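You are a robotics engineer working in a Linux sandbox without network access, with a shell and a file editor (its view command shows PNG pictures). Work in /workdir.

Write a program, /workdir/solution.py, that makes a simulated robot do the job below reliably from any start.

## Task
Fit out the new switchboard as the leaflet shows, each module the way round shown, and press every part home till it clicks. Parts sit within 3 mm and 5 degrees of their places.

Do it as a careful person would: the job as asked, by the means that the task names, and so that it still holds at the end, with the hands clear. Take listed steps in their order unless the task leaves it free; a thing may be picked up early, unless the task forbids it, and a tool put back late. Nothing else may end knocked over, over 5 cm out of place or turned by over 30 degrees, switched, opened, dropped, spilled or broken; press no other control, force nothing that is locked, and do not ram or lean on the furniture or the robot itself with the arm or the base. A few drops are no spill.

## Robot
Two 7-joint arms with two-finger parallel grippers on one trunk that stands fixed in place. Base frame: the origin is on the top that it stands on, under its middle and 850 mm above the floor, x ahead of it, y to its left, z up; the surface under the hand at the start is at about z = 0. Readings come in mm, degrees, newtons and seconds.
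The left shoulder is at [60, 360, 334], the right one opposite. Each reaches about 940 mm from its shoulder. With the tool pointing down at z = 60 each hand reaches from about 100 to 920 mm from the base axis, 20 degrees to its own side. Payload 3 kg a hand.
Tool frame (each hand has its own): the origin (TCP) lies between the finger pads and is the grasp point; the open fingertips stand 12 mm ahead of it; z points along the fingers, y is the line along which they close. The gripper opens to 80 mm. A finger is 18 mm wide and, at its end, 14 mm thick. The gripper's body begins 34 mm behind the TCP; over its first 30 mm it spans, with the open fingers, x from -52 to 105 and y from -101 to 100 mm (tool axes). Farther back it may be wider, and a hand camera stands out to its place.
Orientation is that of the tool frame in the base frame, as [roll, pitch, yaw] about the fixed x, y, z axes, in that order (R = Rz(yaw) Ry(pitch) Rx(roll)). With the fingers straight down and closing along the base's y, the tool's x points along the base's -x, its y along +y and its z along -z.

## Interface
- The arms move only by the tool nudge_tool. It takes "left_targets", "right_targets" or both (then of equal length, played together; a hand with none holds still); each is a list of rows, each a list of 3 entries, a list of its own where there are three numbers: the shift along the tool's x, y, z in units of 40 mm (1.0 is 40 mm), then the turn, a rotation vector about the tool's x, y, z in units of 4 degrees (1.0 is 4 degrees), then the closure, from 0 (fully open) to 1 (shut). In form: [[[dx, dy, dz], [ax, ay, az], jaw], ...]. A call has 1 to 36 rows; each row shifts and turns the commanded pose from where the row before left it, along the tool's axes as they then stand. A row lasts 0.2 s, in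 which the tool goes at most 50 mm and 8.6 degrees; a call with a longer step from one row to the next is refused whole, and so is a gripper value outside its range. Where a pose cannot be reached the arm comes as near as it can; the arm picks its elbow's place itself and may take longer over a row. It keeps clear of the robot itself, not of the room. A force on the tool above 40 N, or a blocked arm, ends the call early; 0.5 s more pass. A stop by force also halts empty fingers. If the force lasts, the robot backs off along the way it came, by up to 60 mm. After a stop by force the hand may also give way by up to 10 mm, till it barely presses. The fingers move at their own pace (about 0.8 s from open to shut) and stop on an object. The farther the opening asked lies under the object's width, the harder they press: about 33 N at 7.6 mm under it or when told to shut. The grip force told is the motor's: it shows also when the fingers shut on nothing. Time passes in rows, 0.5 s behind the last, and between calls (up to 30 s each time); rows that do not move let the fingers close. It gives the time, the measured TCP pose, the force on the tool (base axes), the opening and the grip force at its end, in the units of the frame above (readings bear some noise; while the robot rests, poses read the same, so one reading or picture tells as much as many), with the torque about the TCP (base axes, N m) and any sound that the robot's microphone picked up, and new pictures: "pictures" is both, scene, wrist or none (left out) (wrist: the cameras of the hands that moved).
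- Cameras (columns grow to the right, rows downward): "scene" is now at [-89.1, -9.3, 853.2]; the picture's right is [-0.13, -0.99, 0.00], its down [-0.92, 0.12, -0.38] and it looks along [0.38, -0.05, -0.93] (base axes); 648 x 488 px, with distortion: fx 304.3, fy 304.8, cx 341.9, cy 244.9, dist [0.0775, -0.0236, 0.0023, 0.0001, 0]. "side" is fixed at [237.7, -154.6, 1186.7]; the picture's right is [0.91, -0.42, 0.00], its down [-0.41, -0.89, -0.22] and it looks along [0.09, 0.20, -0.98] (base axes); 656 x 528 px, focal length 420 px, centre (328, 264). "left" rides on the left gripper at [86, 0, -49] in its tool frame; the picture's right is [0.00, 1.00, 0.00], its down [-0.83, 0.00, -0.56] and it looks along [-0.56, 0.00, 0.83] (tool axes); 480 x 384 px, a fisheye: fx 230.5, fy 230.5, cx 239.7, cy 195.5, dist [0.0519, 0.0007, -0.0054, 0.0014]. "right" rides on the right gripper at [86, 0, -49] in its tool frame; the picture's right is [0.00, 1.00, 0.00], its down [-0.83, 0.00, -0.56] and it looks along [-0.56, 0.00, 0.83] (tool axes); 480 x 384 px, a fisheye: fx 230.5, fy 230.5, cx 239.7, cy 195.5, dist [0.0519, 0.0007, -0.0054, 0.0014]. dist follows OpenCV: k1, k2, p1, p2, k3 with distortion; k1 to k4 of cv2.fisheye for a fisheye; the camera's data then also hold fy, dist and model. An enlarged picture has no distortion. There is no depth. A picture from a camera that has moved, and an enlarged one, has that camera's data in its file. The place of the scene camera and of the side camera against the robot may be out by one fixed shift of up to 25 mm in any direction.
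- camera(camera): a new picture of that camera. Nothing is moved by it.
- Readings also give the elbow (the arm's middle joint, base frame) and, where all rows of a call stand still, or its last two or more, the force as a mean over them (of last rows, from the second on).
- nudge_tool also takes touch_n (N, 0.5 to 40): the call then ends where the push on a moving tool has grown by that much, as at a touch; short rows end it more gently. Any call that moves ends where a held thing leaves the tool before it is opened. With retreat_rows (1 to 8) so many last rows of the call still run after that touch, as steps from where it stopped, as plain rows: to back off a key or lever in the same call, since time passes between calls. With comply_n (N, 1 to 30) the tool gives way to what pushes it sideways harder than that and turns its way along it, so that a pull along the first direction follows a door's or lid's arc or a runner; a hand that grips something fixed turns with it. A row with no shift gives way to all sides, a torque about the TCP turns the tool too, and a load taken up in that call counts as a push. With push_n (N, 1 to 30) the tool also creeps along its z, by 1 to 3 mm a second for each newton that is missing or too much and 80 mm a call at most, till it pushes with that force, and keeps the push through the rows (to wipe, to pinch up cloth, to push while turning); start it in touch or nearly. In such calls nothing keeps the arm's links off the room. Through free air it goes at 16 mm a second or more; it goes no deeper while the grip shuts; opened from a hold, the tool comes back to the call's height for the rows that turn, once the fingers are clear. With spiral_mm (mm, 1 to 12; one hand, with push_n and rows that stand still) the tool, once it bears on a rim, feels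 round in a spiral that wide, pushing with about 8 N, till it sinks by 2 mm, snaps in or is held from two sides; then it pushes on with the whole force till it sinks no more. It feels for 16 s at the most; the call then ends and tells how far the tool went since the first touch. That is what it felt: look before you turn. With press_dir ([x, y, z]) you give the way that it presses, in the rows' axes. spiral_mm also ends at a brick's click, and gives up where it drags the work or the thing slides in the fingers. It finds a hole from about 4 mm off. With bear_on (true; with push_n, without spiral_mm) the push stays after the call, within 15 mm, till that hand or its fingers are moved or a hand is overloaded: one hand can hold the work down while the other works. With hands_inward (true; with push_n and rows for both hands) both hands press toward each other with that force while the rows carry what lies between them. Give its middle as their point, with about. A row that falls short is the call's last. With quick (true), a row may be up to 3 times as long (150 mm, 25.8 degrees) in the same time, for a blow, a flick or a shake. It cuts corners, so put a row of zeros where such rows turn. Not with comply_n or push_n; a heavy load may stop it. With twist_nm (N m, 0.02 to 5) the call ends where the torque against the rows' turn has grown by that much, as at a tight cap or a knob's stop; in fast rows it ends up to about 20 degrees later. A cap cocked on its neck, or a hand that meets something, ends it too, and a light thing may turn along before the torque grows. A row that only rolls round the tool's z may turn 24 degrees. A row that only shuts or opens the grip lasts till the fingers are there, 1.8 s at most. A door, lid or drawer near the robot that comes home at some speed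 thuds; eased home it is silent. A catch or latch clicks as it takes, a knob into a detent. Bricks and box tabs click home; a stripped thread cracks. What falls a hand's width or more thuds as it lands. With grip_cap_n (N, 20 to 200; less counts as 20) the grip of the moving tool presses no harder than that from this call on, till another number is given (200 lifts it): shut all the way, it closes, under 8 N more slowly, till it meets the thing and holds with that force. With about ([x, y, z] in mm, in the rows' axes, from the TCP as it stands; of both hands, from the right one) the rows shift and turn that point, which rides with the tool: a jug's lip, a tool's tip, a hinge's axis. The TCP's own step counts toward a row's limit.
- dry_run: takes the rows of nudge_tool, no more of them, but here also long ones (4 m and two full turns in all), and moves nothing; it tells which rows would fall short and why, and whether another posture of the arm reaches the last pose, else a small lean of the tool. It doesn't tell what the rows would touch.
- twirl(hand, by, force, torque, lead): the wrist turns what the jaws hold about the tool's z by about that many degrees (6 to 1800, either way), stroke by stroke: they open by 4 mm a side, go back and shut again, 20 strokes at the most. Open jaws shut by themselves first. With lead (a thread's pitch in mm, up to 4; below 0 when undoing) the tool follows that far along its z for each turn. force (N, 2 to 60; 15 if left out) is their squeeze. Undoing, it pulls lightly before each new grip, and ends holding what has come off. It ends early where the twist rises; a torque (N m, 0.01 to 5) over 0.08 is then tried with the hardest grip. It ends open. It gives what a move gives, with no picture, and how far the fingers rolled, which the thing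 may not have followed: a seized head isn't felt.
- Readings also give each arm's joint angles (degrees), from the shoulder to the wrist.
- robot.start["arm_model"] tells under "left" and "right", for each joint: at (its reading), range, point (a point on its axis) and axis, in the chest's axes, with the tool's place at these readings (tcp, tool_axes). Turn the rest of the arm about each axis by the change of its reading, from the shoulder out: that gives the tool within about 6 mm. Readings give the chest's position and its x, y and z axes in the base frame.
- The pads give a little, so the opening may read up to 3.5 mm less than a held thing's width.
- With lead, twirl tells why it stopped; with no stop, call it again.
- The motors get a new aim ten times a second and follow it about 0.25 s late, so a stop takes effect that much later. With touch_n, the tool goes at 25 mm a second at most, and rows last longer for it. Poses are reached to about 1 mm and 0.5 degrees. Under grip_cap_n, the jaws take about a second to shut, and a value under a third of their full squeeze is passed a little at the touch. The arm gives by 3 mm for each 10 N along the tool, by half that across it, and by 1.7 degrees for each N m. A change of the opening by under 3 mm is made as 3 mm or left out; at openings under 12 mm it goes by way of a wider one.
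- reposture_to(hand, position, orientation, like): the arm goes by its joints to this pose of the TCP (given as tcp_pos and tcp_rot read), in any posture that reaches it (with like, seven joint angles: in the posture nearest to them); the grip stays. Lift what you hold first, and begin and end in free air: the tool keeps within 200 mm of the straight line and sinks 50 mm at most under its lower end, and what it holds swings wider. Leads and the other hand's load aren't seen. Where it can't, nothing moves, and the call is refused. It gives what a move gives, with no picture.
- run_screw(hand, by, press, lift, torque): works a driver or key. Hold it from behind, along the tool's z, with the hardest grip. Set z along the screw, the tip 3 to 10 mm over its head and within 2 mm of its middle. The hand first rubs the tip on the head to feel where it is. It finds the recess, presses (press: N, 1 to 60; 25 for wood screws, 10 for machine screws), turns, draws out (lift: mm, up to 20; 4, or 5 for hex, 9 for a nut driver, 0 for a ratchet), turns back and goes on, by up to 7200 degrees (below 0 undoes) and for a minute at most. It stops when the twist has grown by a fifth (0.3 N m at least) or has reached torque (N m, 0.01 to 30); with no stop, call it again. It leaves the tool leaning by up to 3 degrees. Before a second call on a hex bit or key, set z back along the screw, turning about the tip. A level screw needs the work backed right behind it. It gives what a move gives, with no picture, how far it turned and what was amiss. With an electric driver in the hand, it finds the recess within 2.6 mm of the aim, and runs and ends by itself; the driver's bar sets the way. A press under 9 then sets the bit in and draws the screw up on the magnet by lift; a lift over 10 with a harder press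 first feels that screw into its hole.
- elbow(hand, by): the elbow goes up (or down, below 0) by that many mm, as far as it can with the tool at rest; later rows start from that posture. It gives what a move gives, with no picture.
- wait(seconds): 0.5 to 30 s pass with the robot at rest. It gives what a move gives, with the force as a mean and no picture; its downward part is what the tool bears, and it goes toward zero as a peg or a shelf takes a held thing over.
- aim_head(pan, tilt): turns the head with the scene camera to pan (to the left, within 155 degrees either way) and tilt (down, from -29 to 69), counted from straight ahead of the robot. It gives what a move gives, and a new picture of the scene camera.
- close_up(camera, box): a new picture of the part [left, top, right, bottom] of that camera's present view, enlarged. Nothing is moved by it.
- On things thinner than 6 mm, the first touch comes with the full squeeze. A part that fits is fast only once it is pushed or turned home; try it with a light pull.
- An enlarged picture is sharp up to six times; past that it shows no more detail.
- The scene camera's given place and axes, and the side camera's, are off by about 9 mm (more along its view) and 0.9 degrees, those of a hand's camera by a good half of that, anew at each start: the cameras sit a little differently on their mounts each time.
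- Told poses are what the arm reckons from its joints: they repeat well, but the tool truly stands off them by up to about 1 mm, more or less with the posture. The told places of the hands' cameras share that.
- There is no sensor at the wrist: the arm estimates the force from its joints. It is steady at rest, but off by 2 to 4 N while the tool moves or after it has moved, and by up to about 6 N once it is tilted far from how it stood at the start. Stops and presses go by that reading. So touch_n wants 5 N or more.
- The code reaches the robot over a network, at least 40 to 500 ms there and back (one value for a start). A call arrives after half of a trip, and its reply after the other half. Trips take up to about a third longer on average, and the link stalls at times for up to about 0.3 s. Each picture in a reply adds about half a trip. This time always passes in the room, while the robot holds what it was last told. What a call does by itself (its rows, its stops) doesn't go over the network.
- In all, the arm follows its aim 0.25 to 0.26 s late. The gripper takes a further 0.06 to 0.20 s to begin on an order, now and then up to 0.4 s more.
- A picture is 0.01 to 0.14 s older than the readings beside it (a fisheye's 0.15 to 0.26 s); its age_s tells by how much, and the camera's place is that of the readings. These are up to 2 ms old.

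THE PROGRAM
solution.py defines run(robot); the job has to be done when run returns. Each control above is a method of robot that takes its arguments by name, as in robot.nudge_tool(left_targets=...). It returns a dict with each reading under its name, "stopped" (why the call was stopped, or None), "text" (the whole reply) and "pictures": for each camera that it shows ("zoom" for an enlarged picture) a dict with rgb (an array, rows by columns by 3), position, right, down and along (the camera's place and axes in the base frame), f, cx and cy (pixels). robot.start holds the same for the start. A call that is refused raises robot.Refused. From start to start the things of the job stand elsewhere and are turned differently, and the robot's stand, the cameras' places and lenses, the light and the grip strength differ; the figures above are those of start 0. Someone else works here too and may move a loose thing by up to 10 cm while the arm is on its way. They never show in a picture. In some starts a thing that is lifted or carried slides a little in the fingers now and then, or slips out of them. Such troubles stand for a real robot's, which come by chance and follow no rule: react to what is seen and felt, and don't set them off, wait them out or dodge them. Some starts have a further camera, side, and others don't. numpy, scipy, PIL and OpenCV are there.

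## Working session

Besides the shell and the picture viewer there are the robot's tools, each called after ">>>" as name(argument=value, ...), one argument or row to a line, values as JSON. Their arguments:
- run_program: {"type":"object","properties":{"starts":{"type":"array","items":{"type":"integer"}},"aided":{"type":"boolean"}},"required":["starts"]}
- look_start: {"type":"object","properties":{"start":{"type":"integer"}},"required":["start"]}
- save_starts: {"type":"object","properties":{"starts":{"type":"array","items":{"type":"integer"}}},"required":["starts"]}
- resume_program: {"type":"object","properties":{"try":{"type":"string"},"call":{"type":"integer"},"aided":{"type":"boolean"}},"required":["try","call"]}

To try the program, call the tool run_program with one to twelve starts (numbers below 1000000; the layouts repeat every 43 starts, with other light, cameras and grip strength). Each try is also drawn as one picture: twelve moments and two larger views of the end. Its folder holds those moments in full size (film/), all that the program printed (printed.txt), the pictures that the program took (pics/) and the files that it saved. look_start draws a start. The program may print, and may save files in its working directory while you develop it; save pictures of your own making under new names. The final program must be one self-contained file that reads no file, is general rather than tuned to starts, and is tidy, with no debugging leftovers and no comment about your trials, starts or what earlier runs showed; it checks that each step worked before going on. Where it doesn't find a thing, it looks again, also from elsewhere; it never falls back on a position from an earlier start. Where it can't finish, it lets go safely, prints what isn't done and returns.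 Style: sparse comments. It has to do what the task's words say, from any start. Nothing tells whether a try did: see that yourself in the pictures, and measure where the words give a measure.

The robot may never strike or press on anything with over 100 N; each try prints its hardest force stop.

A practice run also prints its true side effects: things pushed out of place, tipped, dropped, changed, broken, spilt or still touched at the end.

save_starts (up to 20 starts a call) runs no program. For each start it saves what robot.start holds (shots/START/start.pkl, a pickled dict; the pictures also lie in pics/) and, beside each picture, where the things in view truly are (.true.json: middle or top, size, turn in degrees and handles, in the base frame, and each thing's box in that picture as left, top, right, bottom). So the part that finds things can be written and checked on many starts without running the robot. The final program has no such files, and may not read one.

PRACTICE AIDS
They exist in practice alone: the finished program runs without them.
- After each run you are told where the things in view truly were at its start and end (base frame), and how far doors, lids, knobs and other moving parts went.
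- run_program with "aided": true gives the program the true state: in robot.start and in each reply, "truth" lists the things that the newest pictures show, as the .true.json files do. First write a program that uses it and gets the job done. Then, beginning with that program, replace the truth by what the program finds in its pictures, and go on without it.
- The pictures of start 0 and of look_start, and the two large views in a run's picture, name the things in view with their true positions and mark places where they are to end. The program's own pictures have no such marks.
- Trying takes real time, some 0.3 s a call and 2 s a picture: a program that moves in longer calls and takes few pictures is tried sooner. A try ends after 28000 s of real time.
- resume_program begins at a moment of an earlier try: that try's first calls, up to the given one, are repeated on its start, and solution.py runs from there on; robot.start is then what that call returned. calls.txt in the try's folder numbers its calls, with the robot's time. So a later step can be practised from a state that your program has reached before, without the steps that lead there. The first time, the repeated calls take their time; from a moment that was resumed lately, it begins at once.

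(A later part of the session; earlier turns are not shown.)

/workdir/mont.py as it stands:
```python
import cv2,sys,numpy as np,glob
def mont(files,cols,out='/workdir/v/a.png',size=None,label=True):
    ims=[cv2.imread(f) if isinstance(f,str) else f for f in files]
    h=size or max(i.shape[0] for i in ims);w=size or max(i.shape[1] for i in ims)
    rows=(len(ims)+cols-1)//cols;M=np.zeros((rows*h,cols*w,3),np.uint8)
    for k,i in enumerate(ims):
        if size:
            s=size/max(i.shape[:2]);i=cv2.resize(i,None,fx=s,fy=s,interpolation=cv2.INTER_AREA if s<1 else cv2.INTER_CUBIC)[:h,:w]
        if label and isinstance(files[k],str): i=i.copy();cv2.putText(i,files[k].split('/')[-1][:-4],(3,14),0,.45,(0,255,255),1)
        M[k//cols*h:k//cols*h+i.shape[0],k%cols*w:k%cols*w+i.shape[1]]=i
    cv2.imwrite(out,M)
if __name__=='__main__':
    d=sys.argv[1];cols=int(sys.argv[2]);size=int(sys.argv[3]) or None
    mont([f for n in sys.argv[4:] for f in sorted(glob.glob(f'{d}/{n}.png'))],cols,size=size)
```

```bash
cd /workdir && cat src/d_motion.py
```

```text
# ---------------------------------------------------------------- arms

LIMITS = np.array([[-164, 164], [-99, 99], [-164, 164], [6, 174], [-164, 164], [-33, 179], [-209, 119]])
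UPPER_ARM, FOREARM, WRIST = np.array([82.5, 0, 316]), np.array([-82.5, 0, 384]), np.array([-88, 0, 207])
HAND_RIM = np.array([[x, y, -40] for x, y in ((130, 0), (-52, 0), (0, 101), (0, -101),
                                              (20, 98), (20, -98), (-20, 98), (-20, -98))])
BASE_RADIUS = 101
FINGER_REACH = 12
CARRY_HEIGHT = 110


class Trouble(Exception):
    """A step did not work."""


@dataclass
class Load:
    """What a hand holds: its pose in the tool's frame, where it came from and the opening it was taken with."""
    kind: str
    place: np.ndarray
    origin: np.ndarray
    width: float


def free_lean(z, height):
    """How far the tool may lean at z on a way that crosses at that height."""
    return np.interp(z, [72, height], [0, 32])


class Kinematics:
    def __init__(self, start, side):
        self.sign = 1 if side == 'right' else -1
        self.shoulder = np.add(start['chest position'], start['arm_model'][side]['point'][0])
        self.refused = []

    def chain(self, joints):
        """Elbow, wrist and tool positions and tool rotations for rows of joint angles."""
        q = np.atleast_2d(joints) * [self.sign, 1, self.sign, 1, self.sign, 1, self.sign]
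        upper = turn('ZYZ', q[:, :3])
        fore = upper @ turn('y', q[:, 3:4])
        hand = fore @ turn('ZY', q[:, 4:6])
        elbow = self.shoulder + upper @ UPPER_ARM
        wrist = elbow + fore @ FOREARM
        return elbow, wrist, wrist + hand @ WRIST, hand @ turn('z', q[:, 6:])

    def postures(self, tool):
        """All postures that reach a pose, over a grid of angles of the last joint."""
        q7 = np.arange(LIMITS[6, 0] + 1, LIMITS[6, 1], 2.0)
        wrist = tool[:3, :3] @ turn('z', -self.sign * q7[:, None])
        span = np.einsum('nji,nj->ni', wrist, tool[:3, 3] - wrist @ WRIST - self.shoulder)
        upper, fore = norm(UPPER_ARM), norm(FOREARM)
        with np.errstate(invalid='ignore'):
            q4 = (np.arccos((norm(span) ** 2 - upper ** 2 - fore ** 2) / (2 * upper * fore))
                  + np.arcsin(UPPER_ARM[0] / upper) - np.arcsin(FOREARM[0] / fore))
            across = UPPER_ARM[0] * np.cos(q4) - UPPER_ARM[2] * np.sin(q4) + FOREARM[0]
            along = UPPER_ARM[0] * np.sin(q4) + UPPER_ARM[2] * np.cos(q4) + FOREARM[2]
            swivel = np.arcsin(-self.sign * span[:, 1] / across)
        found = [np.zeros((0, 7))]
        real = np.isfinite(swivel)
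        if real.any():
            q7, wrist, span, q4, across, along, swivel = (
                values[real] for values in (q7, wrist, span, q4, across, along, swivel))
            for q5 in (swivel, np.copysign(np.pi, swivel) - swivel):
                q6 = np.arctan2(across * np.cos(q5), along) - np.arctan2(span[:, 0], span[:, 2])
                lower = np.c_[np.degrees(q4), np.degrees(q5), wrap(np.degrees(q6) - 90) + 90]
                arm = wrist @ turn('YZY', lower * [1, self.sign, 1]).transpose(0, 2, 1)
                angles = np.degrees([self.sign * np.arctan2(arm[:, 1, 2], arm[:, 0, 2]),
                                     np.arccos(np.clip(arm[:, 2, 2], -1, 1)),
                                     self.sign * np.arctan2(arm[:, 2, 1], -arm[:, 2, 0])]).T
                found += [np.c_[angles, lower, q7], np.c_[wrap(angles * [1, -1, 1] + [180, 0, 180]), lower, q7]]
        found = np.vstack(found)
        found = found[((found > LIMITS[:, 0] + 1) & (found < LIMITS[:, 1] - 1)).all(1) & (np.abs(found[:, 1]) < 82)]
        return found[self.wrist_gap(found) > 2] if len(found) else found

    @staticmethod
    def features(joints):
        """Coordinates in which distance means motion, also with the upper arm upright."""
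        q1, q2, q3 = joints[:, :3].T
        return np.c_[q1 + q3, 2 * q2 * np.cos(np.radians(q1)), 2 * q2 * np.sin(np.radians(q1)),
                     0.6 * q1, 0.6 * q3, joints[:, 3:]]

    @staticmethod
    def wrist_gap(joints):
        """The gap between the wrist's housings and the arm's own shoulder, all taken as balls."""
        upper = turn('ZYZ', joints[:, :3])
        fore = upper @ turn('YZ', joints[:, 3:5])
        centre = upper @ (UPPER_ARM + turn('y', joints[:, 3:4]) @ FOREARM)[..., None]
        wrist = centre + np.concatenate([fore @ np.array([[0, 84, 0], [0, 81, -63], [0, 0, 4]]).T,
                                         fore @ turn('y', joints[:, 5:6]) @ np.array([[-88, 0, -6], [-88, 0, 60]]).T], 2)
        shoulder = turn('z', joints[:, :1]) @ np.array([[0, -86, 0], [0, 88, 0], [0, 0, 0], [0, 0, -80], [0, 0, -160]]).T
        gaps = np.linalg.norm(shoulder[..., None] - wrist[:, :, None], axis=1) - [123, 103, 122, 111, 113]
        return gaps.min((1, 2))

    def body_gap(self, joints):
        """The gap between the arm and the mast or the other arm's shoulder."""
        elbow, wrist, tip, rotation = self.chain(joints)
        flange, other = tip - WRIST[2] * rotation[:, :, 2], self.shoulder * [1, -1, 1]
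        mast = norm(np.linspace(elbow, wrist, 6)[..., :2]).min(0)
        return np.minimum(np.minimum(norm(flange - other), norm(wrist - other)) - 205, mast - 105)

    def strain(self, joints):
        """Grows near joint limits, near the robot itself, with the elbow swung aside and near refused postures."""
        margin = np.minimum(joints - LIMITS[:, 0], LIMITS[:, 1] - joints)
        strain = 400 * (np.exp(-margin / [8, 8, 8, 5, 5, 5, 8])).sum(1)
        strain += 2000 * np.exp(-np.maximum(self.wrist_gap(joints), -30) / 5)
        strain += 1000 * np.exp(-np.maximum(self.body_gap(joints), -30) / 8)
        # Folded with the wrist turned this way, the arm drifts toward its own shoulder.
        strain += 600 * (joints[:, 4] < -90) * np.clip((joints[:, 3] - 150) / 10, 0, 1)
        strain += 0.1 * (joints[:, 1] * np.sin(np.radians(joints[:, 2]))) ** 2 + 0.01 * joints[:, 2] ** 2
        for refused in self.refused:
            strain += 30000 * np.exp(-(norm(self.features(joints) - self.features(refused[None])) / 12) ** 2)
        return strain

    def room(self, tool):
        """How far the hand stays off the two arms' bases."""
        rim = apply(tool, HAND_RIM)[:, :2]
        return min(norm(rim - self.shoulder[:2] * [1, side]).min() for side in (1, -1)) - BASE_RADIUS

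    def ease(self, tool):
        """The least strain with which a pose is reached."""
        postures = self.postures(tool)
        return self.strain(postures).min() if len(postures) and self.room(tool) >= 0 else np.inf

    def leaning(self, tool, angle):
        outward = (tool[:3, 3] - self.shoulder) * [1, 1, 0]
        about = Rotation.from_rotvec(angle * np.cross(outward / norm(outward), [0, 0, 1]), degrees=True)
        return pose(tool[:3, 3], about.as_matrix() @ tool[:3, :3])

    def follow(self, joints, tools, height):
        """The smoothest row of postures along a row of tool poses, and its cost.

        High up the tool may lean outward, which lets the wrist turn over.
        """
        layers, sources, cost = [np.array([joints])], [], np.zeros(1)
        allowed = min(0, self.room(tools[0]), self.room(tools[-1])) - 2
        for tool in tools:
            last = tool is tools[-1]
            leans = {lean: self.leaning(tool, lean) for lean in range(0, 1 if last else int(free_lean(tool[2, 3], height)) + 1, 8)}
            options = {lean: self.postures(leant) for lean, leant in leans.items() if self.room(leant) >= allowed}
            if not sum(map(len, options.values())):
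                return np.inf, None
            layer = np.vstack(list(options.values()))
            steps = cdist(self.features(layers[-1]), self.features(layer), 'sqeuclidean') + cost[:, None]
            sources.append(steps.argmin(0))
            cost = steps.min(0) + self.strain(layer) * (8 if last else 0.5)
            cost += np.concatenate([np.full(len(postures), 3 * lean) for lean, postures in options.items()])
            layers.append(layer)
        index, postures = cost.argmin(), []
        for layer, source in zip(layers[::-1], sources[::-1]):
            postures.insert(0, layer[index])
            index = source[index]
        return cost.min(), postures

    def strays(self, first, last, line, height):
        """How badly a plain joint move leaves a line of points or the upright, or grazes the arm; 1 is fair."""
        between = np.linspace(first, last, 9)[1:-1]
        places, rotations = self.chain(between)[2:]
        off = norm(places[:, None] - line).min(1) / np.interp(places[:, 2], [80, 110], [3, 9])
        lean = np.degrees(np.arccos(np.clip(-rotations[:, 2, 2], -1, 1))) - free_lean(places[:, 2], height)
        return max(off.max(), lean.max() / 4, 1 - self.wrist_gap(between).min() / 2)

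    def thinned(self, joints, postures, line, height):
        """The fewest of these postures that still keep the tool on the line."""
        chosen = [joints]
        while postures:
            near = [i for i, posture in enumerate(postures) if np.abs(posture - chosen[-1]).max() < 60]
            index = next((i for i in near[::-1] if self.strays(chosen[-1], postures[i], line, height) < 1), 0)
            if self.strays(chosen[-1], postures[index], line, height) > 2.5:
                return None
            chosen.append(postures[index])
            postures = postures[index + 1:]
        return chosen[1:]

    def climb(self, place, height):
        """Corners of the way up from a place; near its base the arm can only rise slantwise."""
        outward = (place - self.shoulder) * [1, 1, 0]
        radius = norm(outward)
        steep = max(min(height, 74 + 0.55 * (radius - 162)), place[2])
        out = outward / radius * max(height - steep, 0) / 0.55
        return [np.r_[place[:2], steep], np.r_[(place + out)[:2], max(height, steep)]]

    def leg(self, joints, tool, goal, height):
        """Postures that take the tool up, across and down to the goal, or None."""
        corners = np.array([tool[:3, 3], *self.climb(tool[:3, 3], height),
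                            *self.climb(goal[:3, 3], height)[::-1], goal[:3, 3]])
        lengths = norm(np.diff(corners, axis=0))
        marks = np.r_[0, np.cumsum(lengths + 1e-3)]
        line = np.array([np.interp(np.linspace(0, marks[-1], 400), marks, axis) for axis in corners.T]).T
        crossing = np.array([0, 0, 1, 0, 0])
        swing, plans = wrap(yaw_of(goal) - yaw_of(tool)), []
        for by in (swing, swing - np.copysign(360, swing)):
            counts = np.ceil(np.maximum(lengths / 15 - 0.01, crossing * max(abs(by) / 10, 10))).astype(int)
            tools = [pointing_down(start + (end - start) * t, yaw_of(tool) + by * (done + share * (t - 1)))
                     for start, end, count, share, done in zip(corners, corners[1:], counts, crossing, crossing.cumsum())
                     for t in np.linspace(0, 1, count + 1)[1:]]
            cost, postures = self.follow(joints, tools, height)
            postures = postures and self.thinned(joints, postures, line, height)
            if postures:
                plans.append((cost + 20 * abs(by), postures))
        return min(plans, key=lambda plan: plan[0])[1] if plans else None

    def plan(self, joints, tool, goal, height=CARRY_HEIGHT):
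        """The direct way, else one over open ground, where the wrist can unwind."""
        direct = self.leg(joints, tool, goal, height)
        if direct:
            return direct
        for yaw in sorted(range(0, 360, 60), key=lambda yaw: abs(wrap(yaw - yaw_of(tool)))):
            halt = pointing_down([305, -40 * self.sign, height + 15], yaw)
            first = self.leg(joints, tool, halt, height)
            second = first and self.leg(first[-1], halt, goal, height)
            if second:
                return first + second
        return None


class Arm:
    def __init__(self, robot, side):
        self.robot, self.side, self.reply = robot, side, robot.start
        self.kinematics = Kinematics(robot.start, side)
        self.aim, self.opening = self.tool, 80
        self.lens = lens = robot.start['pictures'][side]
        axes = Rotation.from_matrix(np.c_[lens['right'], lens['down'], lens['along']]).as_matrix()
        self.lens_place = np.linalg.inv(self.tool) @ pose(lens['position'], axes)
        self.mount, self.calibrated = np.zeros(6), False
        self.held, self.clicked = None, False

    def reading(self, name):
        return np.array(self.reply[f'{self.side}_{name}'], float)

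    @property
    def tool(self):
        return pose(self.reading('tcp_pos'), turn('xyz', self.reading('tcp_rot')))

    def take_in(self, reply, goal):
        """Keeps the readings of a move; gives why it was stopped, if it was."""
        self.reply = reply
        stopped = reply['stopped'] or ('out of reach' if 'out of reach' in reply['text'] else None)
        self.aim = self.tool if stopped else goal
        self.clicked |= any('heard' in line and ('snap' in line or 'click' in line) for line in reply['text'].split('\n'))
        note_reply(self, stopped)
        if self.held and self.reading('width') < self.held.width - 3:
            self.held = None
            raise Trouble('the part slipped out of the fingers')
        return stopped

    def nudge(self, goal=None, opening=None, pace=15, **options):
        """A straight move, pace mm a row; gives why it was stopped, if it was."""
        goal = self.aim if goal is None else goal
        self.opening = self.opening if opening is None else opening
        twist = twist_between(self.aim, goal)
        count = int(min(36, max(1, np.ceil(norm(twist[:3]) / pace), np.ceil(norm(twist[3:]) / 5))))
        rows = [[Rotation.from_rotvec(-twist[3:] * i / count, degrees=True).apply(twist[:3] / count / 40).tolist(),
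                 (twist[3:] / count / 4).tolist(), 1 - self.opening / 80] for i in range(count)]
        return self.take_in(self.robot.nudge_tool(**{f'{self.side}_targets': rows}, **options), goal)

    def adopt(self, joints):
        """Goes by the joints to a posture; tells whether the arm got there."""
        (place,), (rotation,) = self.kinematics.chain(joints)[2:]
        try:
            reply = self.robot.reposture_to(hand=self.side, position=place.tolist(), like=joints.tolist(),
                                            orientation=Rotation.from_matrix(rotation).as_euler('xyz', degrees=True).tolist())
            stopped = self.take_in(reply, pose(place, rotation))
        except self.robot.Refused:
            log('REFUSED', np.round(joints), np.round(place))
            stopped = 'blocked'
        if stopped and 'blocked' not in stopped:
            raise Trouble(stopped)
        if stopped:
            self.kinematics.refused.append(joints)
        return not stopped

    def travel(self, goal, height=CARRY_HEIGHT):
        """Moves up, across and down through free air, minding the arm's posture."""
        for _ in range(6):
            postures = self.kinematics.plan(self.reading('joint angles'), self.tool, goal, height)
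            if postures is None:
                break
            if all(self.adopt(joints) for joints in postures):
                return
        raise Trouble(f'the {self.side} arm finds no way to {np.round(goal[:3, 3])}')

    def blocks(self):
        half = float(self.reading('width')) / 2
        return np.array([*(block(20, 15.5, -10, 13, y=side * (half + 7.4)) for side in (1, -1)),
                         *(block(24, 33, -40, -8, y=side * (half + 16)) for side in (1, -1)),
                         block(87, 202, -100, -33, x=-8.5)])

    def look(self, points):
        """An enlarged picture of the hand's camera round these points."""
        lens = self.lens
        local = apply(np.linalg.inv(self.tool @ twisted(self.lens_place, self.mount)), points)
        slant = np.arctan2(norm(local[:, :2]), local[:, 2])
        radius = lens['f'] * slant * (1 + lens['dist'][0] * slant ** 2)
        pixels = local[:, :2] * (radius / (norm(local[:, :2]) + 1e-9))[:, None] + [lens['cx'], lens['cy']]
        size = np.array(lens['rgb'].shape[1::-1])
        pixels = np.clip(pixels, 0, size)
        half = np.clip(np.ptp(pixels, axis=0).max() / 2, 45, 170)
        middle = np.clip((pixels.min(0) + pixels.max(0)) / 2, half, size - half)
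        box = [int(value) for value in (*(middle - half), *(middle + half))]
        picture = self.robot.close_up(camera=self.side, box=box)['pictures']['zoom']
        return View(picture, self.tool @ self.lens_place, self.mount, [(self.tool, self.blocks())])
```

```bash
cd /workdir && cat src/e_job.py dbg.py
```

```text
# ---------------------------------------------------------------- the job

# The leaflet's steps; places are in the case's frame, whose y points to the yellow arrow.
SUNK = 12.5
STEPS = [(kind, flat(*place)) for kind, place in (
    ('black rocker', (-56.25, 32, SUNK)), ('black rocker', (-33.75, 32, SUNK)),
    ('blue bell push', (-11.25, 32, SUNK)), ('blank module', (11.25, 32, SUNK)),
    ('fan regulator', (45, 32, SUNK)),
    ('white outlet', (-45, -32, SUNK)), ('black rocker', (-11.25, -32, SUNK)),
    ('red lamp rocker', (11.25, -32, SUNK)), ('grey outlet', (45, -32, SUNK)),
    ('cover plate', (0, 0, 36)),
    ('knob', (45, 32, 45.5)),
    ('green cap', (-45, -32, 36.5)), ('orange cap', (45, -32, 36.5)))]


@dataclass
class Grip:
    """Where a part is taken: its width there, the TCP's height over its foot, the tool's yaws against it."""
    width: float
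    height: float
    yaws: tuple


NARROW, WIDE, TAB = Grip(21.7, 37, (90, 270)), Grip(44, 37, QUARTERS), Grip(13.8, 27, (90, 270))
GRIPS = {'black rocker': NARROW, 'blue bell push': NARROW, 'red lamp rocker': NARROW, 'blank module': NARROW,
         'fan regulator': WIDE, 'white outlet': WIDE, 'grey outlet': WIDE, 'green cap': TAB, 'orange cap': TAB,
         'knob': Grip(25, 18, QUARTERS), 'cover plate': Grip(18, 15, (0, 180))}
PARKING = {'left': pointing_down((380, 500, 380), 180), 'right': pointing_down((280, -620, 400), 135)}
WINDOWS = {'case': [(265, -50, 130), (265, -230, 130), (265, 130, 130)],
           'cover plate': [(300, -385, 130), (300, -540, 130), (300, -230, 130)],
           'small': [(305, y, 100) for y in (150, 300, 450, 0, 580, -150)]}


def square(x, y, half, z):
    return np.array([(x + a * half, y + b * half, z) for a in (-1, 1) for b in (-1, 1)])


def corners(kind, place):
    blocks = SHAPES[kind].blocks
    return apply(place, np.stack(np.meshgrid(*np.c_[blocks[:, 0].min(0), blocks[:, 1].max(0)]), -1).reshape(-1, 3))


class Job:
    def __init__(self, robot):
        self.robot = robot
        self.arms = {side: Arm(robot, side) for side in ('left', 'right')}
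        self.arm = None
        self.seen, self.fitted, self.barred = [], [], []
        self.case, self.board = None, assembly([])
        self.tray_yaw = None

    def use(self, side):
        """Only one arm at a time is out over the work."""
        if self.arm is not self.arms[side]:
            other = self.arms['right' if side == 'left' else 'left']
            other.travel(PARKING[other.side])
            self.arm = self.arms[side]
        if not self.arm.calibrated:
            self.calibrate()

    # ---- finding things

    def on_case(self, place):
        return (np.abs(apply(np.linalg.inv(self.case), place[:3, 3])[:2]) < (111, 76)).all()

    def note(self, view, kinds, window, least=FAIR):
        """Brings what is known of a window of the counter up to date."""
        found = [sighting for sighting in recognise(view, {kind: SHAPES[kind] for kind in kinds}, window)
                 if sighting.support > least and not self.on_case(sighting.place)]
        self.seen = found + [old for old in self.seen if not (
            old.kind in kinds and np.abs(old.place[:2, 3] - window[:2]).max() < window[2] - 8
            or any(apart(old.place, new.place) < 20 for new in found))]
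        return found

    def overlook(self, window, yaw=0):
        x, y, half = window
        self.arm.travel(pointing_down((max(x + 40, 345), y, 220), yaw))
        return self.arm.look(square(x, y, half + (25 if half < 120 else 60), 30))

    def find_case(self):
        for yaw in (0, 40, -40):
            for window in WINDOWS['case']:
                found = recognise(self.overlook(window, yaw), {'case': self.board}, window)
                if found:
                    self.case = found[0].place
                    return
        raise Trouble('the case is nowhere to be seen')

    def calibrate(self):
        """Finds how the hand's camera sits on its mount, from views of the case from three sides."""
        arm, board = self.arm, self.board
        for attempt in range(4):
            if self.case is None or attempt:
                self.find_case()
            views = []
            for yaw, back, z in ((90, 10, 150), (0, 30, 125), (-90, 20, 110)):
                yaw += yaw_of(self.case) + 25 * attempt
                arm.travel(pointing_down(apply(flat(*self.case[:2, 3], z, yaw), (-back, 0, 0)), yaw))
                view = arm.look(corners('case', self.case))
                place, _ = fit(view, board, self.case, [16, 16, 0, 0, 0, 2], [99, 99, 0, 0, 0, 9])
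                place, _ = fit(view, board, place, [4, 4, 8, 0, 0, 1], [99, 99, 9, 2, 2, 9])
                place, borne = fit(view, board, place, [1, 1, 1, 0, 0, 0], [99, 99, 9, 2, 2, 9])
                views.append((view.told, np.linalg.inv(view.camera) @ place, borne.mean()))

            def misfit(values):
                case = flat(*values[6:8], 0, values[8])
                return np.concatenate([*(twist_between(case, twisted(told, values[:6]) @ seen) * [1, 1, 1, 2, 2, 2]
                                         for told, seen, _ in views), values[:6] * [0.1, 0.1, 0.1, 1, 1, 1]])

            result = least_squares(misfit, np.r_[arm.mount, self.case[:2, 3], yaw_of(self.case)])
            log('calib', result.x, [round(v[2], 2) for v in views], np.abs(result.fun[:-6]).max())
            if np.abs(result.fun[:-6]).max() < 1.5 and min(support for _, _, support in views) > FAIR:
                arm.mount, arm.calibrated = result.x[:6], True
                self.case = flat(*result.x[6:8], 0, result.x[8])
                return
        raise Trouble(f'the {arm.side} camera cannot be calibrated')

    def read_tray(self):
        """The parts lie on the tray all one way round, which the rockers show."""
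        for yaw in (0, 40, -40):
            for window in WINDOWS['small'][:3]:
                self.note(self.overlook(window, yaw), SMALL_PARTS, window)
            log([(s.kind, s.place[:2, 3].round().tolist(), round(yaw_of(s.place)), round(s.support, 2)) for s in self.seen])
            yaws = np.array([yaw_of(part.place) for part in self.seen if SHAPES[part.kind].lookalikes != (0,)])
            agreeing = (np.abs(wrap(yaws[:, None] - yaws)) < 6).sum(1)
            if agreeing.max(initial=0) >= 3:
                self.tray_yaw = yaws[agreeing.argmax()]
                return
        raise Trouble('the tray of parts is nowhere to be seen')

    def way_round(self, part):
        """A part that looks the same both ways round is taken to lie as its neighbours do."""
        if part.kind in ('blank module', 'green cap', 'orange cap', 'knob'):
            period = 1 if part.kind == 'knob' else 180
            return flat(*part.place[:3, 3], self.tray_yaw + wrap(yaw_of(part.place) - self.tray_yaw, period))
        return part.place

    def finger_room(self, part, tool):
        """The free space beside the fingers when they lie against the part."""
        room, back = 30, np.linalg.inv(tool)
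        for other in self.seen:
            if apart(other.place, part.place) > 20 and other.kind in SMALL_PARTS:
                x, y, z = apply(back @ other.place, SHAPES[other.kind].edges.reshape(-1, 3)).T
                beside = (z < FINGER_REACH + 2) & (np.abs(x) < 11)
                room = min([room, *(np.abs(y[beside]) - GRIPS[part.kind].width / 2 - 14)])
        return room

    def choose_grip(self, part, seat):
        """The tool pose that takes the part most easily, and its cost."""
        grip, kinematics, options = GRIPS[part.kind], self.arm.kinematics, []
        for yaw in grip.yaws:
            for slide in (45, -45) if part.kind == 'cover plate' else (0,):
                hold = pointing_down((slide, 0, grip.height), yaw)
                tool = self.way_round(part) @ hold
                cost = (kinematics.ease(tool) + kinematics.ease(shifted(tool, (0, 0, 28)))
                        + kinematics.ease(self.case @ seat @ hold) + 500 * (slide < 0)
                        + 100 * max(0, 4 - self.finger_room(part, tool)) ** 2
                        + 0.3 * abs(wrap(yaw_of(tool) - yaw_of(self.arm.aim)))
                        + 5000 * sum(apart(tool, bad) < 10 and abs(wrap(yaw_of(tool) - yaw_of(bad))) < 15 for bad in self.barred))
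                options.append((cost, tool))
        return min(options, key=lambda option: option[0])

    def approach(self, kind, seat):
        """Brings the hand over a part of this kind, as a fresh close look shows it; gives the part and the grip."""
        kinds = SMALL_PARTS if kind in SMALL_PARTS else [kind]
        searches = [(window, yaw) for yaw in (0, 40, -40) for window in WINDOWS.get(kind, WINDOWS['small'])]
        for _ in range(len(searches) + 8):
            options = [(*self.choose_grip(part, seat), part) for part in self.seen if part.kind == kind]
            options = [option for option in options if option[0] < np.inf]
            if not options:
                if not searches:
                    break
                window, yaw = searches.pop(0)
                self.note(self.overlook(window, yaw), kinds, window)
                continue
            _, tool, part = min(options, key=lambda option: option[0])
            hover = shifted(tool, (0, 0, (70 if kind in SMALL_PARTS else 75) - tool[2, 3]))
            self.barred.append(tool)
            self.arm.travel(hover)
            self.barred.pop()
            x, y = part.place[:2, 3]
            view = self.arm.look(square(x, y, 50, 25) if kind in SMALL_PARTS else corners(kind, part.place))
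            for part in self.note(view, kinds, (x, y, 42)):
                show(view, [(SHAPES[part.kind], part.place)])
                if part.kind == kind:
                    cost, tool = self.choose_grip(part, seat)
                    log('close', kind, part.place[:3, 3], round(yaw_of(part.place), 1), 'sup %.2f ev %.0f cost %.0f' % (part.support, part.evidence, cost))
                    if cost < np.inf and apart(tool, hover) < 8 and abs(wrap(yaw_of(tool) - yaw_of(hover))) < 15:
                        return part, tool
        raise Trouble(f'no {kind} is to be seen within reach')

    # ---- handling

    def lower(self, goal, gap):
        """Goes down to the goal, making up for the arm's lag from gap mm above it; ends at a touch.

        Gives how far above the goal the tool stands.
        """
        arm = self.arm
        above = shifted(goal, (0, 0, gap))
        if not arm.nudge(above, pace=5, touch_n=9):
            lag = (arm.tool[:3, 3] - above[:3, 3]) * [1, 1, 0]
            arm.nudge(shifted(goal, -lag), pace=2, touch_n=9)
        log('lower end', arm.tool[:3, 3] - goal[:3, 3], arm.reading('wrist_force'))
        return arm.tool[2, 3] - goal[2, 3]

    def pick(self, kind, seat):
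        arm, grip = self.arm, GRIPS[kind]
        part, tool = self.approach(kind, seat)
        hover = shifted(tool, (0, 0, arm.aim[2, 3] - tool[2, 3]))
        arm.nudge(hover, opening=grip.width + np.clip(self.finger_room(part, tool), 4, 12))
        arm.nudge()
        if self.lower(tool, SHAPES[kind].top + FINGER_REACH + 3 - grip.height) > 2.5:
            arm.nudge(hover)
            raise Trouble(f'the fingers met something beside the {kind}')
        arm.nudge(opening=0)
        log('gripped', arm.reading('width'), arm.reading('gripper_force'))
        if not -3.5 < arm.reading('width') - grip.width < 1.5:
            arm.nudge(opening=grip.width + 6)
            arm.nudge(hover)
            raise Trouble(f'the {kind} is not between the fingers')
        self.seen.remove(part)
        place = self.way_round(part)
        arm.held = Load(kind, np.linalg.inv(arm.tool) @ place, place, float(arm.reading('width')))
        arm.nudge(hover, pace=6)

    def sight_seat(self, kind, seat):
        """From above the seat: where the held part hangs, and where the seat is."""
        arm, shape = self.arm, SHAPES[kind]
        held = arm.tool @ arm.held.place
        view = arm.look(np.vstack([corners(kind, held), square(*(self.case @ seat)[:2, 3], 50, 36)]))
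        held, borne = fit(view, shape, held, [2.5, 2.5, 2.5, 0, 0, 0], [2, 2, 1, 0.5, 0.5, 0 if kind == 'knob' else 1])
        log('held', twist_between(arm.tool @ arm.held.place, held), round(borne.mean(), 2))
        if borne.mean() < FAIR:
            raise Trouble(f'the {kind} is not where it was held')
        arm.held.place = np.linalg.inv(arm.tool) @ held
        case, borne = fit(view, self.board, self.case, [3, 3, 0, 0, 0, 1], [3, 3, 0, 0, 0, 1], [(held, shape.solids)])
        log('case', twist_between(self.case, case)[[0, 1, 5]], round(borne.mean(), 2))
        show(view, [(shape, held), (self.board, case)])
        if borne.mean() < FAIR:
            raise Trouble('the case is not where it was')
        self.case = case

    def place(self, kind, seat):
        arm = self.arm
        lift = self.board.top + 5 - seat[2, 3]

        def goal(above):
            return shifted(self.case @ seat, (0, 0, above)) @ np.linalg.inv(arm.held.place)

        arm.travel(pointing_down(goal(lift)[:3, 3], yaw_of(goal(lift))), 150 if kind == 'cover plate' else CARRY_HEIGHT)
        checkpoint(self, 'over')
        for _ in range(3):
            self.sight_seat(kind, seat)
            off = apart(goal(lift), arm.tool)
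            arm.nudge(goal(lift))
            if off < 2:
                break
        entry = {'cover plate': 16, 'knob': 10, 'green cap': 13, 'orange cap': 13}.get(kind, 26)
        depth = max(0, (46.5 if kind == 'cover plate' else 50.5) + FINGER_REACH - goal(0)[2, 3]) if entry > 13 else -1
        arm.clicked = False
        self.lower(goal(depth), entry - depth)
        log('depth', arm.tool[2, 3] - goal(0)[2, 3])
        show(arm.look(square(*(self.case @ seat)[:2, 3], 40, 45)), [])
        arm.held = None
        arm.nudge(opening=GRIPS[kind].width + 7)
        arm.nudge(shifted(arm.aim, (0, 0, 25)), pace=6)

    def inspect(self, kind, seat):
        arm, shape, board = self.arm, SHAPES[kind], self.board
        view = arm.look(np.vstack([corners(kind, self.case @ seat), square(*(self.case @ seat)[:2, 3], 45, 40)]))
        place, borne = fit(view, shape, self.case @ seat @ flat(0, 0, 6), [2, 2, 11, 0, 0, 0], [1, 1, 5, 1, 1, 0 if kind == 'knob' else 1], [(self.case, board.solids)])
        self.case, _ = fit(view, board, self.case, [3, 3, 0, 0, 0, 1], [3, 3, 0, 0, 0, 1], [(place, shape.solids)])
        log('inspect', twist_between(self.case @ seat, place), round(borne.mean(), 2))
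        show(view, [(shape, place)])

    def press(self, kind, seat, x=0, y=0):
        arm, grip = self.arm, GRIPS[kind]
        top = FACE if grip is WIDE else SHAPES[kind].top
        spot = self.case @ seat @ flat(x, y, top + FINGER_REACH)
        home = pointing_down(spot[:3, 3], yaw_of(arm.aim))
        hover = shifted(home, (0, 0, 24))
        arm.nudge(hover, opening=14 if grip is WIDE else 0)
        arm.nudge()
        rest = arm.reading('wrist_force')[2]
        self.lower(shifted(home, (0, 0, -2)), 18)
        trace = []
        for _ in range(20):
            force = arm.reading('wrist_force')[2] - rest
            trace.append('%.1f/%.0f' % (arm.tool[2, 3] - home[2, 3], force))
            if arm.clicked or force > 33:
                break
            arm.nudge(shifted(arm.aim, (0, 0, -1.5)))
        log('  press', *trace, 'CLICK' if arm.clicked else 'NO CLICK')
        arm.nudge(shifted(hover, (0, 0, 5)), pace=8)

    def run(self):
        self.use('left')
        if self.tray_yaw is None:
            self.read_tray()
        for kind, seat in STEPS[len(self.fitted):]:
            checkpoint(self, kind)
            self.use('right' if kind == 'cover plate' else 'left')
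            self.pick(kind, seat)
            self.place(kind, seat)
            self.inspect(kind, seat)
            checkpoint(self, 'placed')
            spots = [(90, 0), (-90, 0), (90, 0)] if kind == 'cover plate' else [(4, 0)] if kind == 'blank module' else [(4, -7), (4, -10)] if GRIPS[kind] is NARROW else [(0, 0)]
            for spot in spots:
                if not self.arm.clicked:
                    self.press(kind, seat, *spot)
            self.arm.nudge(opening=80)
            self.inspect(kind, seat)
            self.fitted.append((kind, seat))
            self.board = assembly(self.fitted)
        self.arm.travel(PARKING[self.arm.side])


def run(robot):
    Job(robot).run()


import pickle, traceback, builtins, time as _time
np.set_printoptions(precision=2,suppress=True,linewidth=200,legacy='1.25')
_View=View.__init__
_n=[0];_calls=[0]
_log=open('log.txt','w')
def log(*a): builtins.print(*a,file=_log,flush=True)
def print(*a): log('PRINT',*a);builtins.print(*a)
def _init(self,picture,told,mount,blockers):
    _View(self,picture,told,mount,blockers);_n[0]+=1;self.n=_n[0]
    p=dict(picture);p.update(told=told,mount=mount.copy(),blockers=blockers);self.picture=p;self.canvas=np.asarray(p['rgb'])[:,:,::-1].copy()
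    pickle.dump(p,open('v%03d.pkl'%self.n,'wb'));_log.write('[v%03d] '%self.n)
    cv2.imwrite('v%03d.jpg'%self.n,self.canvas)
View.__init__=_init
def show(v,items):
    im=v.canvas
    for shape,T in items:
        c=Contour(v,shape,T,1,[(T2,s2.solids) for s2,T2 in items if s2 is not shape])
        if not c.count: continue
        w=c.nearest(c.moves(T),.45)[1]**2
        for e,wi in zip(v.project(apply(T,shape.edges[c.shown])),w):
            m=e.mean(0);e=m+(e-m)*.5
            cv2.line(im,tuple((e[0]*16).astype(int)),tuple((e[1]*16).astype(int)),(0,255,0) if wi>.4 else (255,0,255),1,cv2.LINE_AA,4)
    cv2.imwrite('v%03d.jpg'%v.n,im)
def note_reply(arm,stopped):
    h=[l for l in arm.reply['text'].split('\n') if 'heard' in l]
    if h or (stopped and 'the force' not in stopped[:45]): log('   !',_calls[0],arm.tool[:3,3].round(),'w',arm.reading('width'),h,stopped)
def _plain(x):
    if isinstance(x,(Sighting,Load)): return (type(x).__name__,dict(x.__dict__))
    return x
def _back(x):
    return globals()[x[0]](**x[1]) if isinstance(x,tuple) and x and x[0] in('Sighting','Load') else x
def checkpoint(job,name):
    log('=====' if name in SHAPES else '  --',name,'t',job.arm.reply['time'],'call',_calls[0])
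    d={k:v for k,v in job.__dict__.items() if k not in('robot','arms','arm','board')}
    d['seen']=[_plain(s) for s in job.seen]
    arms={s:{k:_plain(v) for k,v in a.__dict__.items() if k not in('robot','kinematics')} for s,a in job.arms.items()}
    pickle.dump((d,arms,job.arm.side),open('state%d.pk'%_calls[0],'wb'))
def restore(robot,f):
    d,arms,side=pickle.load(open('/workdir/runs/'+f+'.pk','rb'))
    job=Job.__new__(Job);job.__dict__.update(d);job.seen=[_back(s) for s in job.seen];job.robot=robot;job.arms={}
    for s,v in arms.items():
        a=job.arms[s]=Arm.__new__(Arm);a.__dict__.update({k:_back(x) for k,x in v.items()});a.robot=robot;a.kinematics=Kinematics(robot.start,s);a.reply=robot.start
    job.arm=job.arms[side];job.board=assembly(job.fitted);_calls[0]=int(f.split('state')[1])
    return job
class _Counting:
    def __init__(s,r): s._r=r;s.start=r.start;s.Refused=r.Refused
    def __getattr__(s,n):
        def f(**k):
            _calls[0]+=1;return getattr(s._r,n)(**k)
        return f
_run=run
def run(robot):
    try: _run(_Counting(robot))
    except Exception as e:
        log(traceback.format_exc());builtins.print('EXC',repr(e))
    log('END calls',_calls[0])
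```

```bash
cd /workdir && cat e6.py t14.py dev.py m2.py; ls runs; cat runs/017_start3/log.txt | tail -40; cat runs/019*/log.txt
```

```text
def run(robot):
    job=restore(robot,'017_start3/state509');a=job.arm
    kind,seat=STEPS[9]
    job.inspect(kind,seat)
    C=job.case
    opts=[]
    for yaw,lean in ((90,12),(-90,-12)):
        t=C@pointing_down((0,-3,44),yaw,lean)@pose((-9*np.sign(lean),0,-12))
        log(yaw,lean,t[:3,3],'z axis in case',C[:3,:3].T@t[:3,2],'edges',apply(np.linalg.inv(C)@t,[(9,0,12),(-9,0,12)]),a.kinematics.ease(t))
        opts.append((a.kinematics.ease(t),t))
    t=min(opts,key=lambda o:o[0])[1]
    a.travel(pointing_down(t[:3,3]+(0,0,25),yaw_of(t)))
    a.nudge(shifted(t,(0,0,20)),opening=0);a.nudge()
    log('z',job.lower(shifted(t,(0,0,-2)),16)-2)
    a.look(square(*C[:2,3],60,45))
    r=robot.nudge_tool(right_targets=[[[0,0,0],[0,0,0],1]]*3,push_n=28,spiral_mm=4,press_dir=(a.tool[:3,:3].T@[0,0,-1]).tolist())
    a.take_in(r,a.aim);a.aim=a.tool
    log(r['text'][r['text'].index('chest axes'):],a.tool[:3,3]-t[:3,3],a.reading('wrist_force'))
    a.look(square(*C[:2,3],60,45))
    a.nudge(shifted(t,(0,0,25)));a.nudge(opening=80)
    job.inspect(kind,seat)
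from dev import *
def covershape(p):
    L,W,zt,L0,W0,zb,wl,y0,y1=p
    edges=rectangle(L,W,zt,piece=10)+rectangle(L0,W0,zb,piece=10)
    for z in (0,8):
        for s in (1,-1): edges+=rectangle(wl,y1-y0,z,y=s*(y0+y1)/2,piece=8.2)
    blocks=[block(L,2*y0,0,8),*(block(L,W/2-y1,0,zt,y=s*(W/2+y1)/2) for s in (1,-1)),*(block(L/2-wl/2,W,0,zt,x=s*(L+wl)/4) for s in (1,-1)),
      *(block(wl+2,2,0,8,y=s*(y1+1)) for s in (1,-1)),*(block(2,2*y1,0,8,x=s*(wl/2+1)) for s in (1,-1))]
    return Shape(edges,blocks,[])
V=[vload('017_start8',k) for k in (58,59,60,61,62,63,64)]+[vload('017_start27',k) for k in (57,58,59)]+[vload('017_start3',61)]
P=[flat(313.6,-393.8,16,90.2)]*7+[flat(300.6,-499,16,95)]*3+[flat(287.3,-334,16,100.3)]
p=np.array([221.6,151.5,7.8,221.9,151.9,0.3,136,9,55.]);n=len(p)
for width in (1,.7,.5,.4,.3,.3):
    S=covershape(p);A=[];b=[];dS=[];sup=[]
    for j in range(n):
        q=p.copy();q[j]+=.01;dS.append((covershape(q).edges.mean(1)-S.edges.mean(1))/.01)
    for k,v in enumerate(V):
        T=P[k];c=Contour(v,S,T,3*width);o,w=c.nearest(np.zeros(c.count),width);sup.append((c.nearest(np.zeros(c.count),.45)[1]**2).mean())
        J=np.zeros((c.count,n+6*len(V)));f=lambda Q:((v.project(Q)-c.pixels)*c.normals).sum(1)
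        for j in range(n): J[:,j]=f(apply(T,c.points+.01*dS[j][c.shown]))/.01
        J[:,n+6*k:n+6*k+6]=c.slopes(T);A.append(J*w[:,None]/2);b.append(o*w/2)
    pr=np.r_[[.1]*n,[.01,.01,2,3,3,.01]*len(V)];cur=np.r_[np.zeros(n),np.concatenate([[0,0,T[2,3]-16,np.degrees(T[2,1]),-np.degrees(T[2,0]),0] for T in P])]
    d=np.linalg.lstsq(np.vstack(A+[np.diag(pr)]),np.concatenate(b+[-pr*cur]),rcond=None)[0]
    p+=d[:n];P=[twisted(T,d[n+6*k:n+6*k+6]) for k,T in enumerate(P)];print(p,np.round(sup,2))
print([T[:3,3].round(1).tolist() for T in P])
S=covershape(p);ims=[draw(V[0],[(S,P[0])]),draw(V[8],[(S,P[8])])]
for run,k in (('017_start3',62),('017_start3',63),('017_start8',69),('017_start27',60)):
    v=vload(run,k);tool=v.blockers[0][0];best=None
    for x in (45,-45):
        h=tool@np.linalg.inv(pointing_down((x,0,15),0));hh,b=fit(v,S,h,[3,0,4,0,4,0],[3,1,3,1,5,1]);hh,b=fit(v,S,hh,[1,1,1,0,1,0],[3,1,3,1,5,1])
        if best is None or b.mean()>best[0]: best=b.mean(),x,twist_between(h,hh),hh
    print(run,k,*best[:3]);ims.append(draw(v,[(S,best[3])]))
cv2.imwrite('v/a.png',np.vstack([np.hstack(ims[:3]),np.hstack(ims[3:])]))
import pickle,glob,sys,time
for f in ('a_head','b_shapes','c_vision'): exec(open(f'/workdir/src/{f}.py').read())
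from mont import mont
np.set_printoptions(precision=2,suppress=True,linewidth=200)
def load(f): return pickle.load(open(f+'.pkl','rb'))
def hand_blocks(w):
    return np.array([block(20,15.5,-10,13,y=s*(w/2+7.4)) for s in (1,-1)]+[block(24,33,-40,-8,y=s*(w/2+16)) for s in (1,-1)]+[block(87,202,-100,-33,x=-8.5)],float)
def view_of(p,k):
    return View(p,told_of(p),np.array(k,float),[(pose(p['tcp'],p['R']),hand_blocks(p.get('width',80)))])
def draw(v,items,scale=1,rgb=None,thin=1):
    im=np.clip(v.image,0,255).astype(np.uint8)[:,:,::-1].copy() if rgb is None else rgb[:,:,::-1].copy()
    im=cv2.resize(im,None,fx=scale,fy=scale,interpolation=cv2.INTER_CUBIC)
    for shape,T in items:
        c=Contour(v,shape,T,1)
        if not c.count: continue
        w=c.nearest(c.moves(T),.35)[1]
        for e,wi in zip(v.project(apply(T,shape.edges[c.shown])),w):
            m=e.mean(0);e=(m+(e-m)*.6+.5)*scale-.5
            cv2.line(im,tuple((e[0]*16).astype(int)),tuple((e[1]*16).astype(int)),(0,255,0) if wi>.4 else (255,0,255),1,cv2.LINE_AA,4)
    return im

NAME={'switchboard case':'case','white outlet module':'white outlet','grey outlet module':'grey outlet','black fan knob':'knob','green safety cap':'green cap','orange safety cap':'orange cap'}
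def things(dd): return [(NAME.get(t['name'],t['name']),flat(*t['centre'][:2],t['foot_top_z'][0],t['yaw'])) for t in pickle.load(open(dd+'/truth.pk','rb')) if NAME.get(t['name'],t['name']) in SHAPES]
def vload(run,n,mount=None):
    p=pickle.load(open('/workdir/runs/%s/v%03d.pkl'%(run,n),'rb'));return View(p,told_of(p),p['mount'] if mount is None else mount,p['blockers'])
def told_of(p):
    return p['told'] if 'told' in p else pose(p['position'],Rotation.from_matrix(np.c_[p['right'],p['down'],p['along']]).as_matrix())
import sys,pickle,cv2,numpy as np
# m2.py cols size raw|ann run:n run:n ...
cols,size,mode=int(sys.argv[1]),int(sys.argv[2]),sys.argv[3];ims=[]
for a in sys.argv[4:]:
    r,ns=a.split(':')
    for n in ns.split(','):
        f='/workdir/runs/%s/v%03d'%(r,int(n))
        im=cv2.imread(f+'.jpg') if mode=='ann' else np.asarray(pickle.load(open(f+'.pkl','rb'))['rgb'])[:,:,::-1]
        im=cv2.resize(im,(size,size),interpolation=cv2.INTER_AREA if size<im.shape[0] else cv2.INTER_CUBIC);cv2.putText(im,r[4:]+':'+n,(3,14),0,.45,(0,255,255),1);ims.append(im)
while len(ims)%cols: ims.append(ims[0]*0)
cv2.imwrite('/workdir/v/a.png',np.vstack([np.hstack(ims[i:i+cols]) for i in range(0,len(ims),cols)]))
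003_start1
004_start1
005_start2
006_start1
007_start1
008_start20
009_start1
010_start13
010_start2
010_start22
010_start27
010_start4
010_start9
011_start1
011_start13
011_start22
011_start27
012_start2
012_start3
012_start5
013_start27
013_start4
013_start9
014_start3
014_start9
015_start3
016_start27
017_start27
017_start3
017_start8
017_start9
018_start0
019_start3
  -- placed t 840.1 call 600
lower end [-0.43 -0.34  1.8 ] [-1.4  0.4  0.8]
   ! 608 [291.  58.  73.] w 0.0 ['heard: snap'] None
  press -0.2/-0 -0.4/5 -0.5/11 -0.7/14 -1.6/18 CLICK
[v071] inspect [ 0.26  1.48 -3.4   0.17  0.23  0.01] 0.66
===== green cap t 853.2 call 611
[v072] close green cap [378.59 395.2    4.  ] 90.0 sup 0.68 ev 21 cost 135
lower end [-0.59  0.1  -0.9 ] [0.  2.1 0.4]
gripped 13.3 35.9
  -- over t 884.6 call 629
[v073] held [ 0.1   2.01  0.67 -0.09 -0.   -0.05] 0.69
case [ 1.05 -1.12  0.26] 0.65
[v074] held [ 0.52 -0.99 -0.52 -0.12  0.03 -0.02] 0.69
case [ 1.28  0.12 -0.23] 0.66
lower end [-0.39  0.08  9.06] [-0.3  1.1  0.2]
depth 8.062522893201418
[v075] [v076] inspect [-0.15  4.31  5.67 -0.51 -0.3  -0.36] 0.62
  -- placed t 893.4 call 639
lower end [ 0.92 -0.09  5.1 ] [0.6 1.3 0.2]
   ! 649 [232. -35.  75.] w 0.0 ['heard: snap'] None
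  press 3.1/1 3.0/6 2.9/10 2.9/14 2.7/20 2.6/23 1.9/26 CLICK
[v077] inspect [ 0.03  1.46  1.91  0.56 -0.13  0.37] 0.66
===== orange cap t 907.9 call 652
[v078] [v079] [v080] [v081] [v082] [v083] [v084] [v085] close orange cap [379.22 235.23   4.  ] -91.7 sup 0.64 ev 18 cost 95
lower end [ 0.08 -0.13 -0.1 ] [-0.3  1.9  1.4]
gripped 13.1 36.6
  -- over t 983.5 call 698
[v086] held [ 0.56 -1.12 -2.21  0.05  0.02 -0.04] 0.62
case [ 0.1   1.14 -0.01] 0.6
[v087] held [-0.24  0.53  0.93  0.03 -0.    0.04] 0.63
case [-0.49 -0.36  0.01] 0.61
lower end [ 0.46 -0.59  2.42] [-0.8  1.   1.8]
depth 1.4201295391095243
[v088] [v089] inspect [ 0.16  1.43  3.02  0.62  0.03 -0.09] 0.69
  -- placed t 993.6 call 708
lower end [-0.06  0.49  5.1 ] [-0.1  2.5  0.9]
   ! 716 [314.  -2.  76.] w 0.0 ['heard: snap'] None
  press 3.1/1 2.9/7 2.9/10 2.8/12 2.0/16 CLICK
[v090] inspect [ 0.04  3.78  3.97 -0.75  0.04  0.1 ] 0.66
END calls 723
[v001] inspect [ 1.67 -1.97  9.04  1.11  0.52  0.23] 0.61
90 12 [266.55  -4.26  53.87] z axis in case [ 0.    0.21 -0.98] edges [[ -0.    -3.    44.  ]
 [ -0.   -20.61  40.26]] 5.5158599429940205
-90 -12 [266.55  -4.26  53.87] z axis in case [-0.    0.21 -0.98] edges [[ -0.   -20.61  40.26]
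 [ -0.    -3.    44.  ]] 4.0742592040961085
lower end [-0.55  0.16 12.83] [ 1.  -0.6 -0.1]
z 10.833434068751018
[v002] chest axes: [[1.0, 0.0, 0.0001], [0.0, 1.0, 0.0], [-0.0001, 0.0, 1.0]] [-7.75  0.66  7.63] [ 0.6 -6.3  8.7]
[v003] [v004] inspect [-2.61 -3.29  6.11 -0.05 -0.21 -0.12] 0.35
END calls 524
```

View /workdir/start0/pics/000_scene.png

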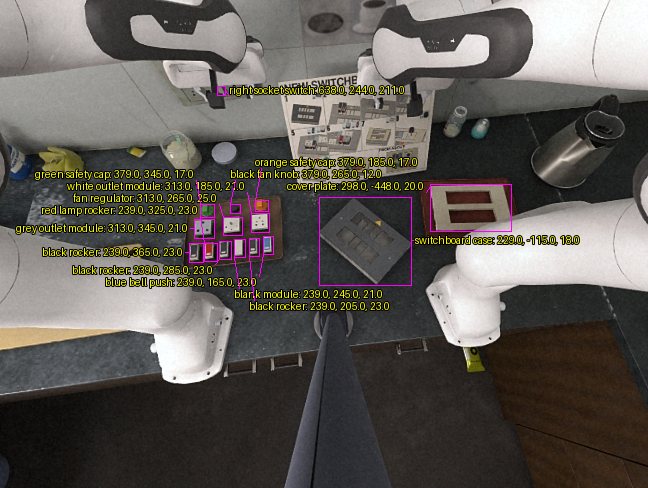

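```bash
cd /workdir && ls v pics | head -50; ls runs/00[0-2]*/ runs/00[0-2]*/pics | head -60; cat runs/019*/calls.txt | tail -20
```

```text
pics:

v:
a.png
m0.png
m12.png
m18.png
m6.png
o0
o1
504 724.0 s close_up
505 725.7 s nudge_tool
506 727.3 s nudge_tool
507 727.5 s close_up
508 728.9 s nudge_tool
509 729.1 s close_up
510 731.2 s reposture_to
511 733.4 s reposture_to
512 734.9 s reposture_to
513 735.9 s reposture_to
514 737.2 s nudge_tool
515 738.0 s nudge_tool
516 739.1 s nudge_tool
517 740.4 s nudge_tool
518 740.6 s close_up
519 757.7 s nudge_tool
520 757.9 s close_up
521 759.0 s nudge_tool
522 760.6 s nudge_tool
523 760.8 s close_upls: cannot access 'runs/00[0-2]*/': No such file or directory
ls: cannot access 'runs/00[0-2]*/pics': No such file or directory
```

```bash
cd /workdir && cat e1.py; ls runs/003_start1 runs/003_start1/pics | head -40; ls v/o0 v/o1 | head -20; ls shots/0 shots/0/pics
```

```text
import re
def run(robot):
    A=Arm(robot,'right')
    T={t['name']:t for t in robot.start['truth']}
    c=np.array(T['cover plate']['centre']);yaw=T['cover plate']['yaw']
    b=T['blue bell push']['centre'][1] if 'blue bell push' in T else 215
    A.go([400,b-280,300],down(180))
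    A.go([380,b-280,215],down(180))
    A.pic('lf',[60,40,420,330])
    if robot.start['right_tcp_pos'][0]!=557.6: return
    A.go([400,-340,200],down(180));A.pic('c0',[90,0,390,300])
    A.go([450,-340,120],down(180,-0));A.pic('c1',[90,0,390,300])
    A.pic('c2',[400,180,520,270],cam='scene')
    A.go([300,-200,200],down(120));A.pic('c3')
    A.go([330,-560,330],down(150))
    L=Arm(robot,'left')
    L.go([330,100,250],down(180));L.go([330,-200,150],down(84))
    def first(path):
        rows=[];p0=L.cp;P=[]
        for p in path:
            p=np.array(p,float);r=L.rows(p,L.cR,p0=p0,step=4);P+=[p0+(p-p0)*(k+1)/len(r) for k in range(len(r))];rows+=r;p0=p
        t=robot.dry_run(left_targets=rows[:36])['text'];m=re.search(r'short: row (\d+).*?\(row \d+: (.{20})',t)
        return (np.round(P[int(m.group(1))-1]).tolist(),m.group(2)) if m else 'OK'
    for y in (-280,-300,-320,-340,-360):
        L.go([300,y,60],down(90))
        print(y,first([[300,y,31],[200,y,31]]),first([[200,y,60]]))
    L.pic('c4');L.go([300,-250,100],down(90));L.pic('c5',[90,0,390,300]);L.go([300,-100,100],down(90));L.pic('c6',[90,84,390,384])
runs/003_start1:
a_zoom.png
b_zoom.png
c_zoom.png
calls.txt
d_zoom.png
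e_zoom.png
f_zoom.png
film
film.png
g_zoom.png
h_zoom.png
pics
printed.txt
solution.py

runs/003_start1/pics:
000_left.json
000_left.png
000_right.json
000_right.png
000_scene.json
000_scene.png
000_side.json
000_side.png
002_zoom.json
002_zoom.png
003_zoom.json
003_zoom.png
004_zoom.json
004_zoom.png
005_zoom.json
005_zoom.png
006_zoom.json
006_zoom.png
007_zoom.json
007_zoom.png
008_zoom.json
008_zoom.png
009_zoom.json
v/o0
v/o1
shots/0:
pics
start.pkl

shots/0/pics:
000_left.json
000_left.png
000_left.true.json
000_right.json
000_right.png
000_right.true.json
000_scene.json
000_scene.png
000_scene.true.json
000_side.json
000_side.png
000_side.true.json
```

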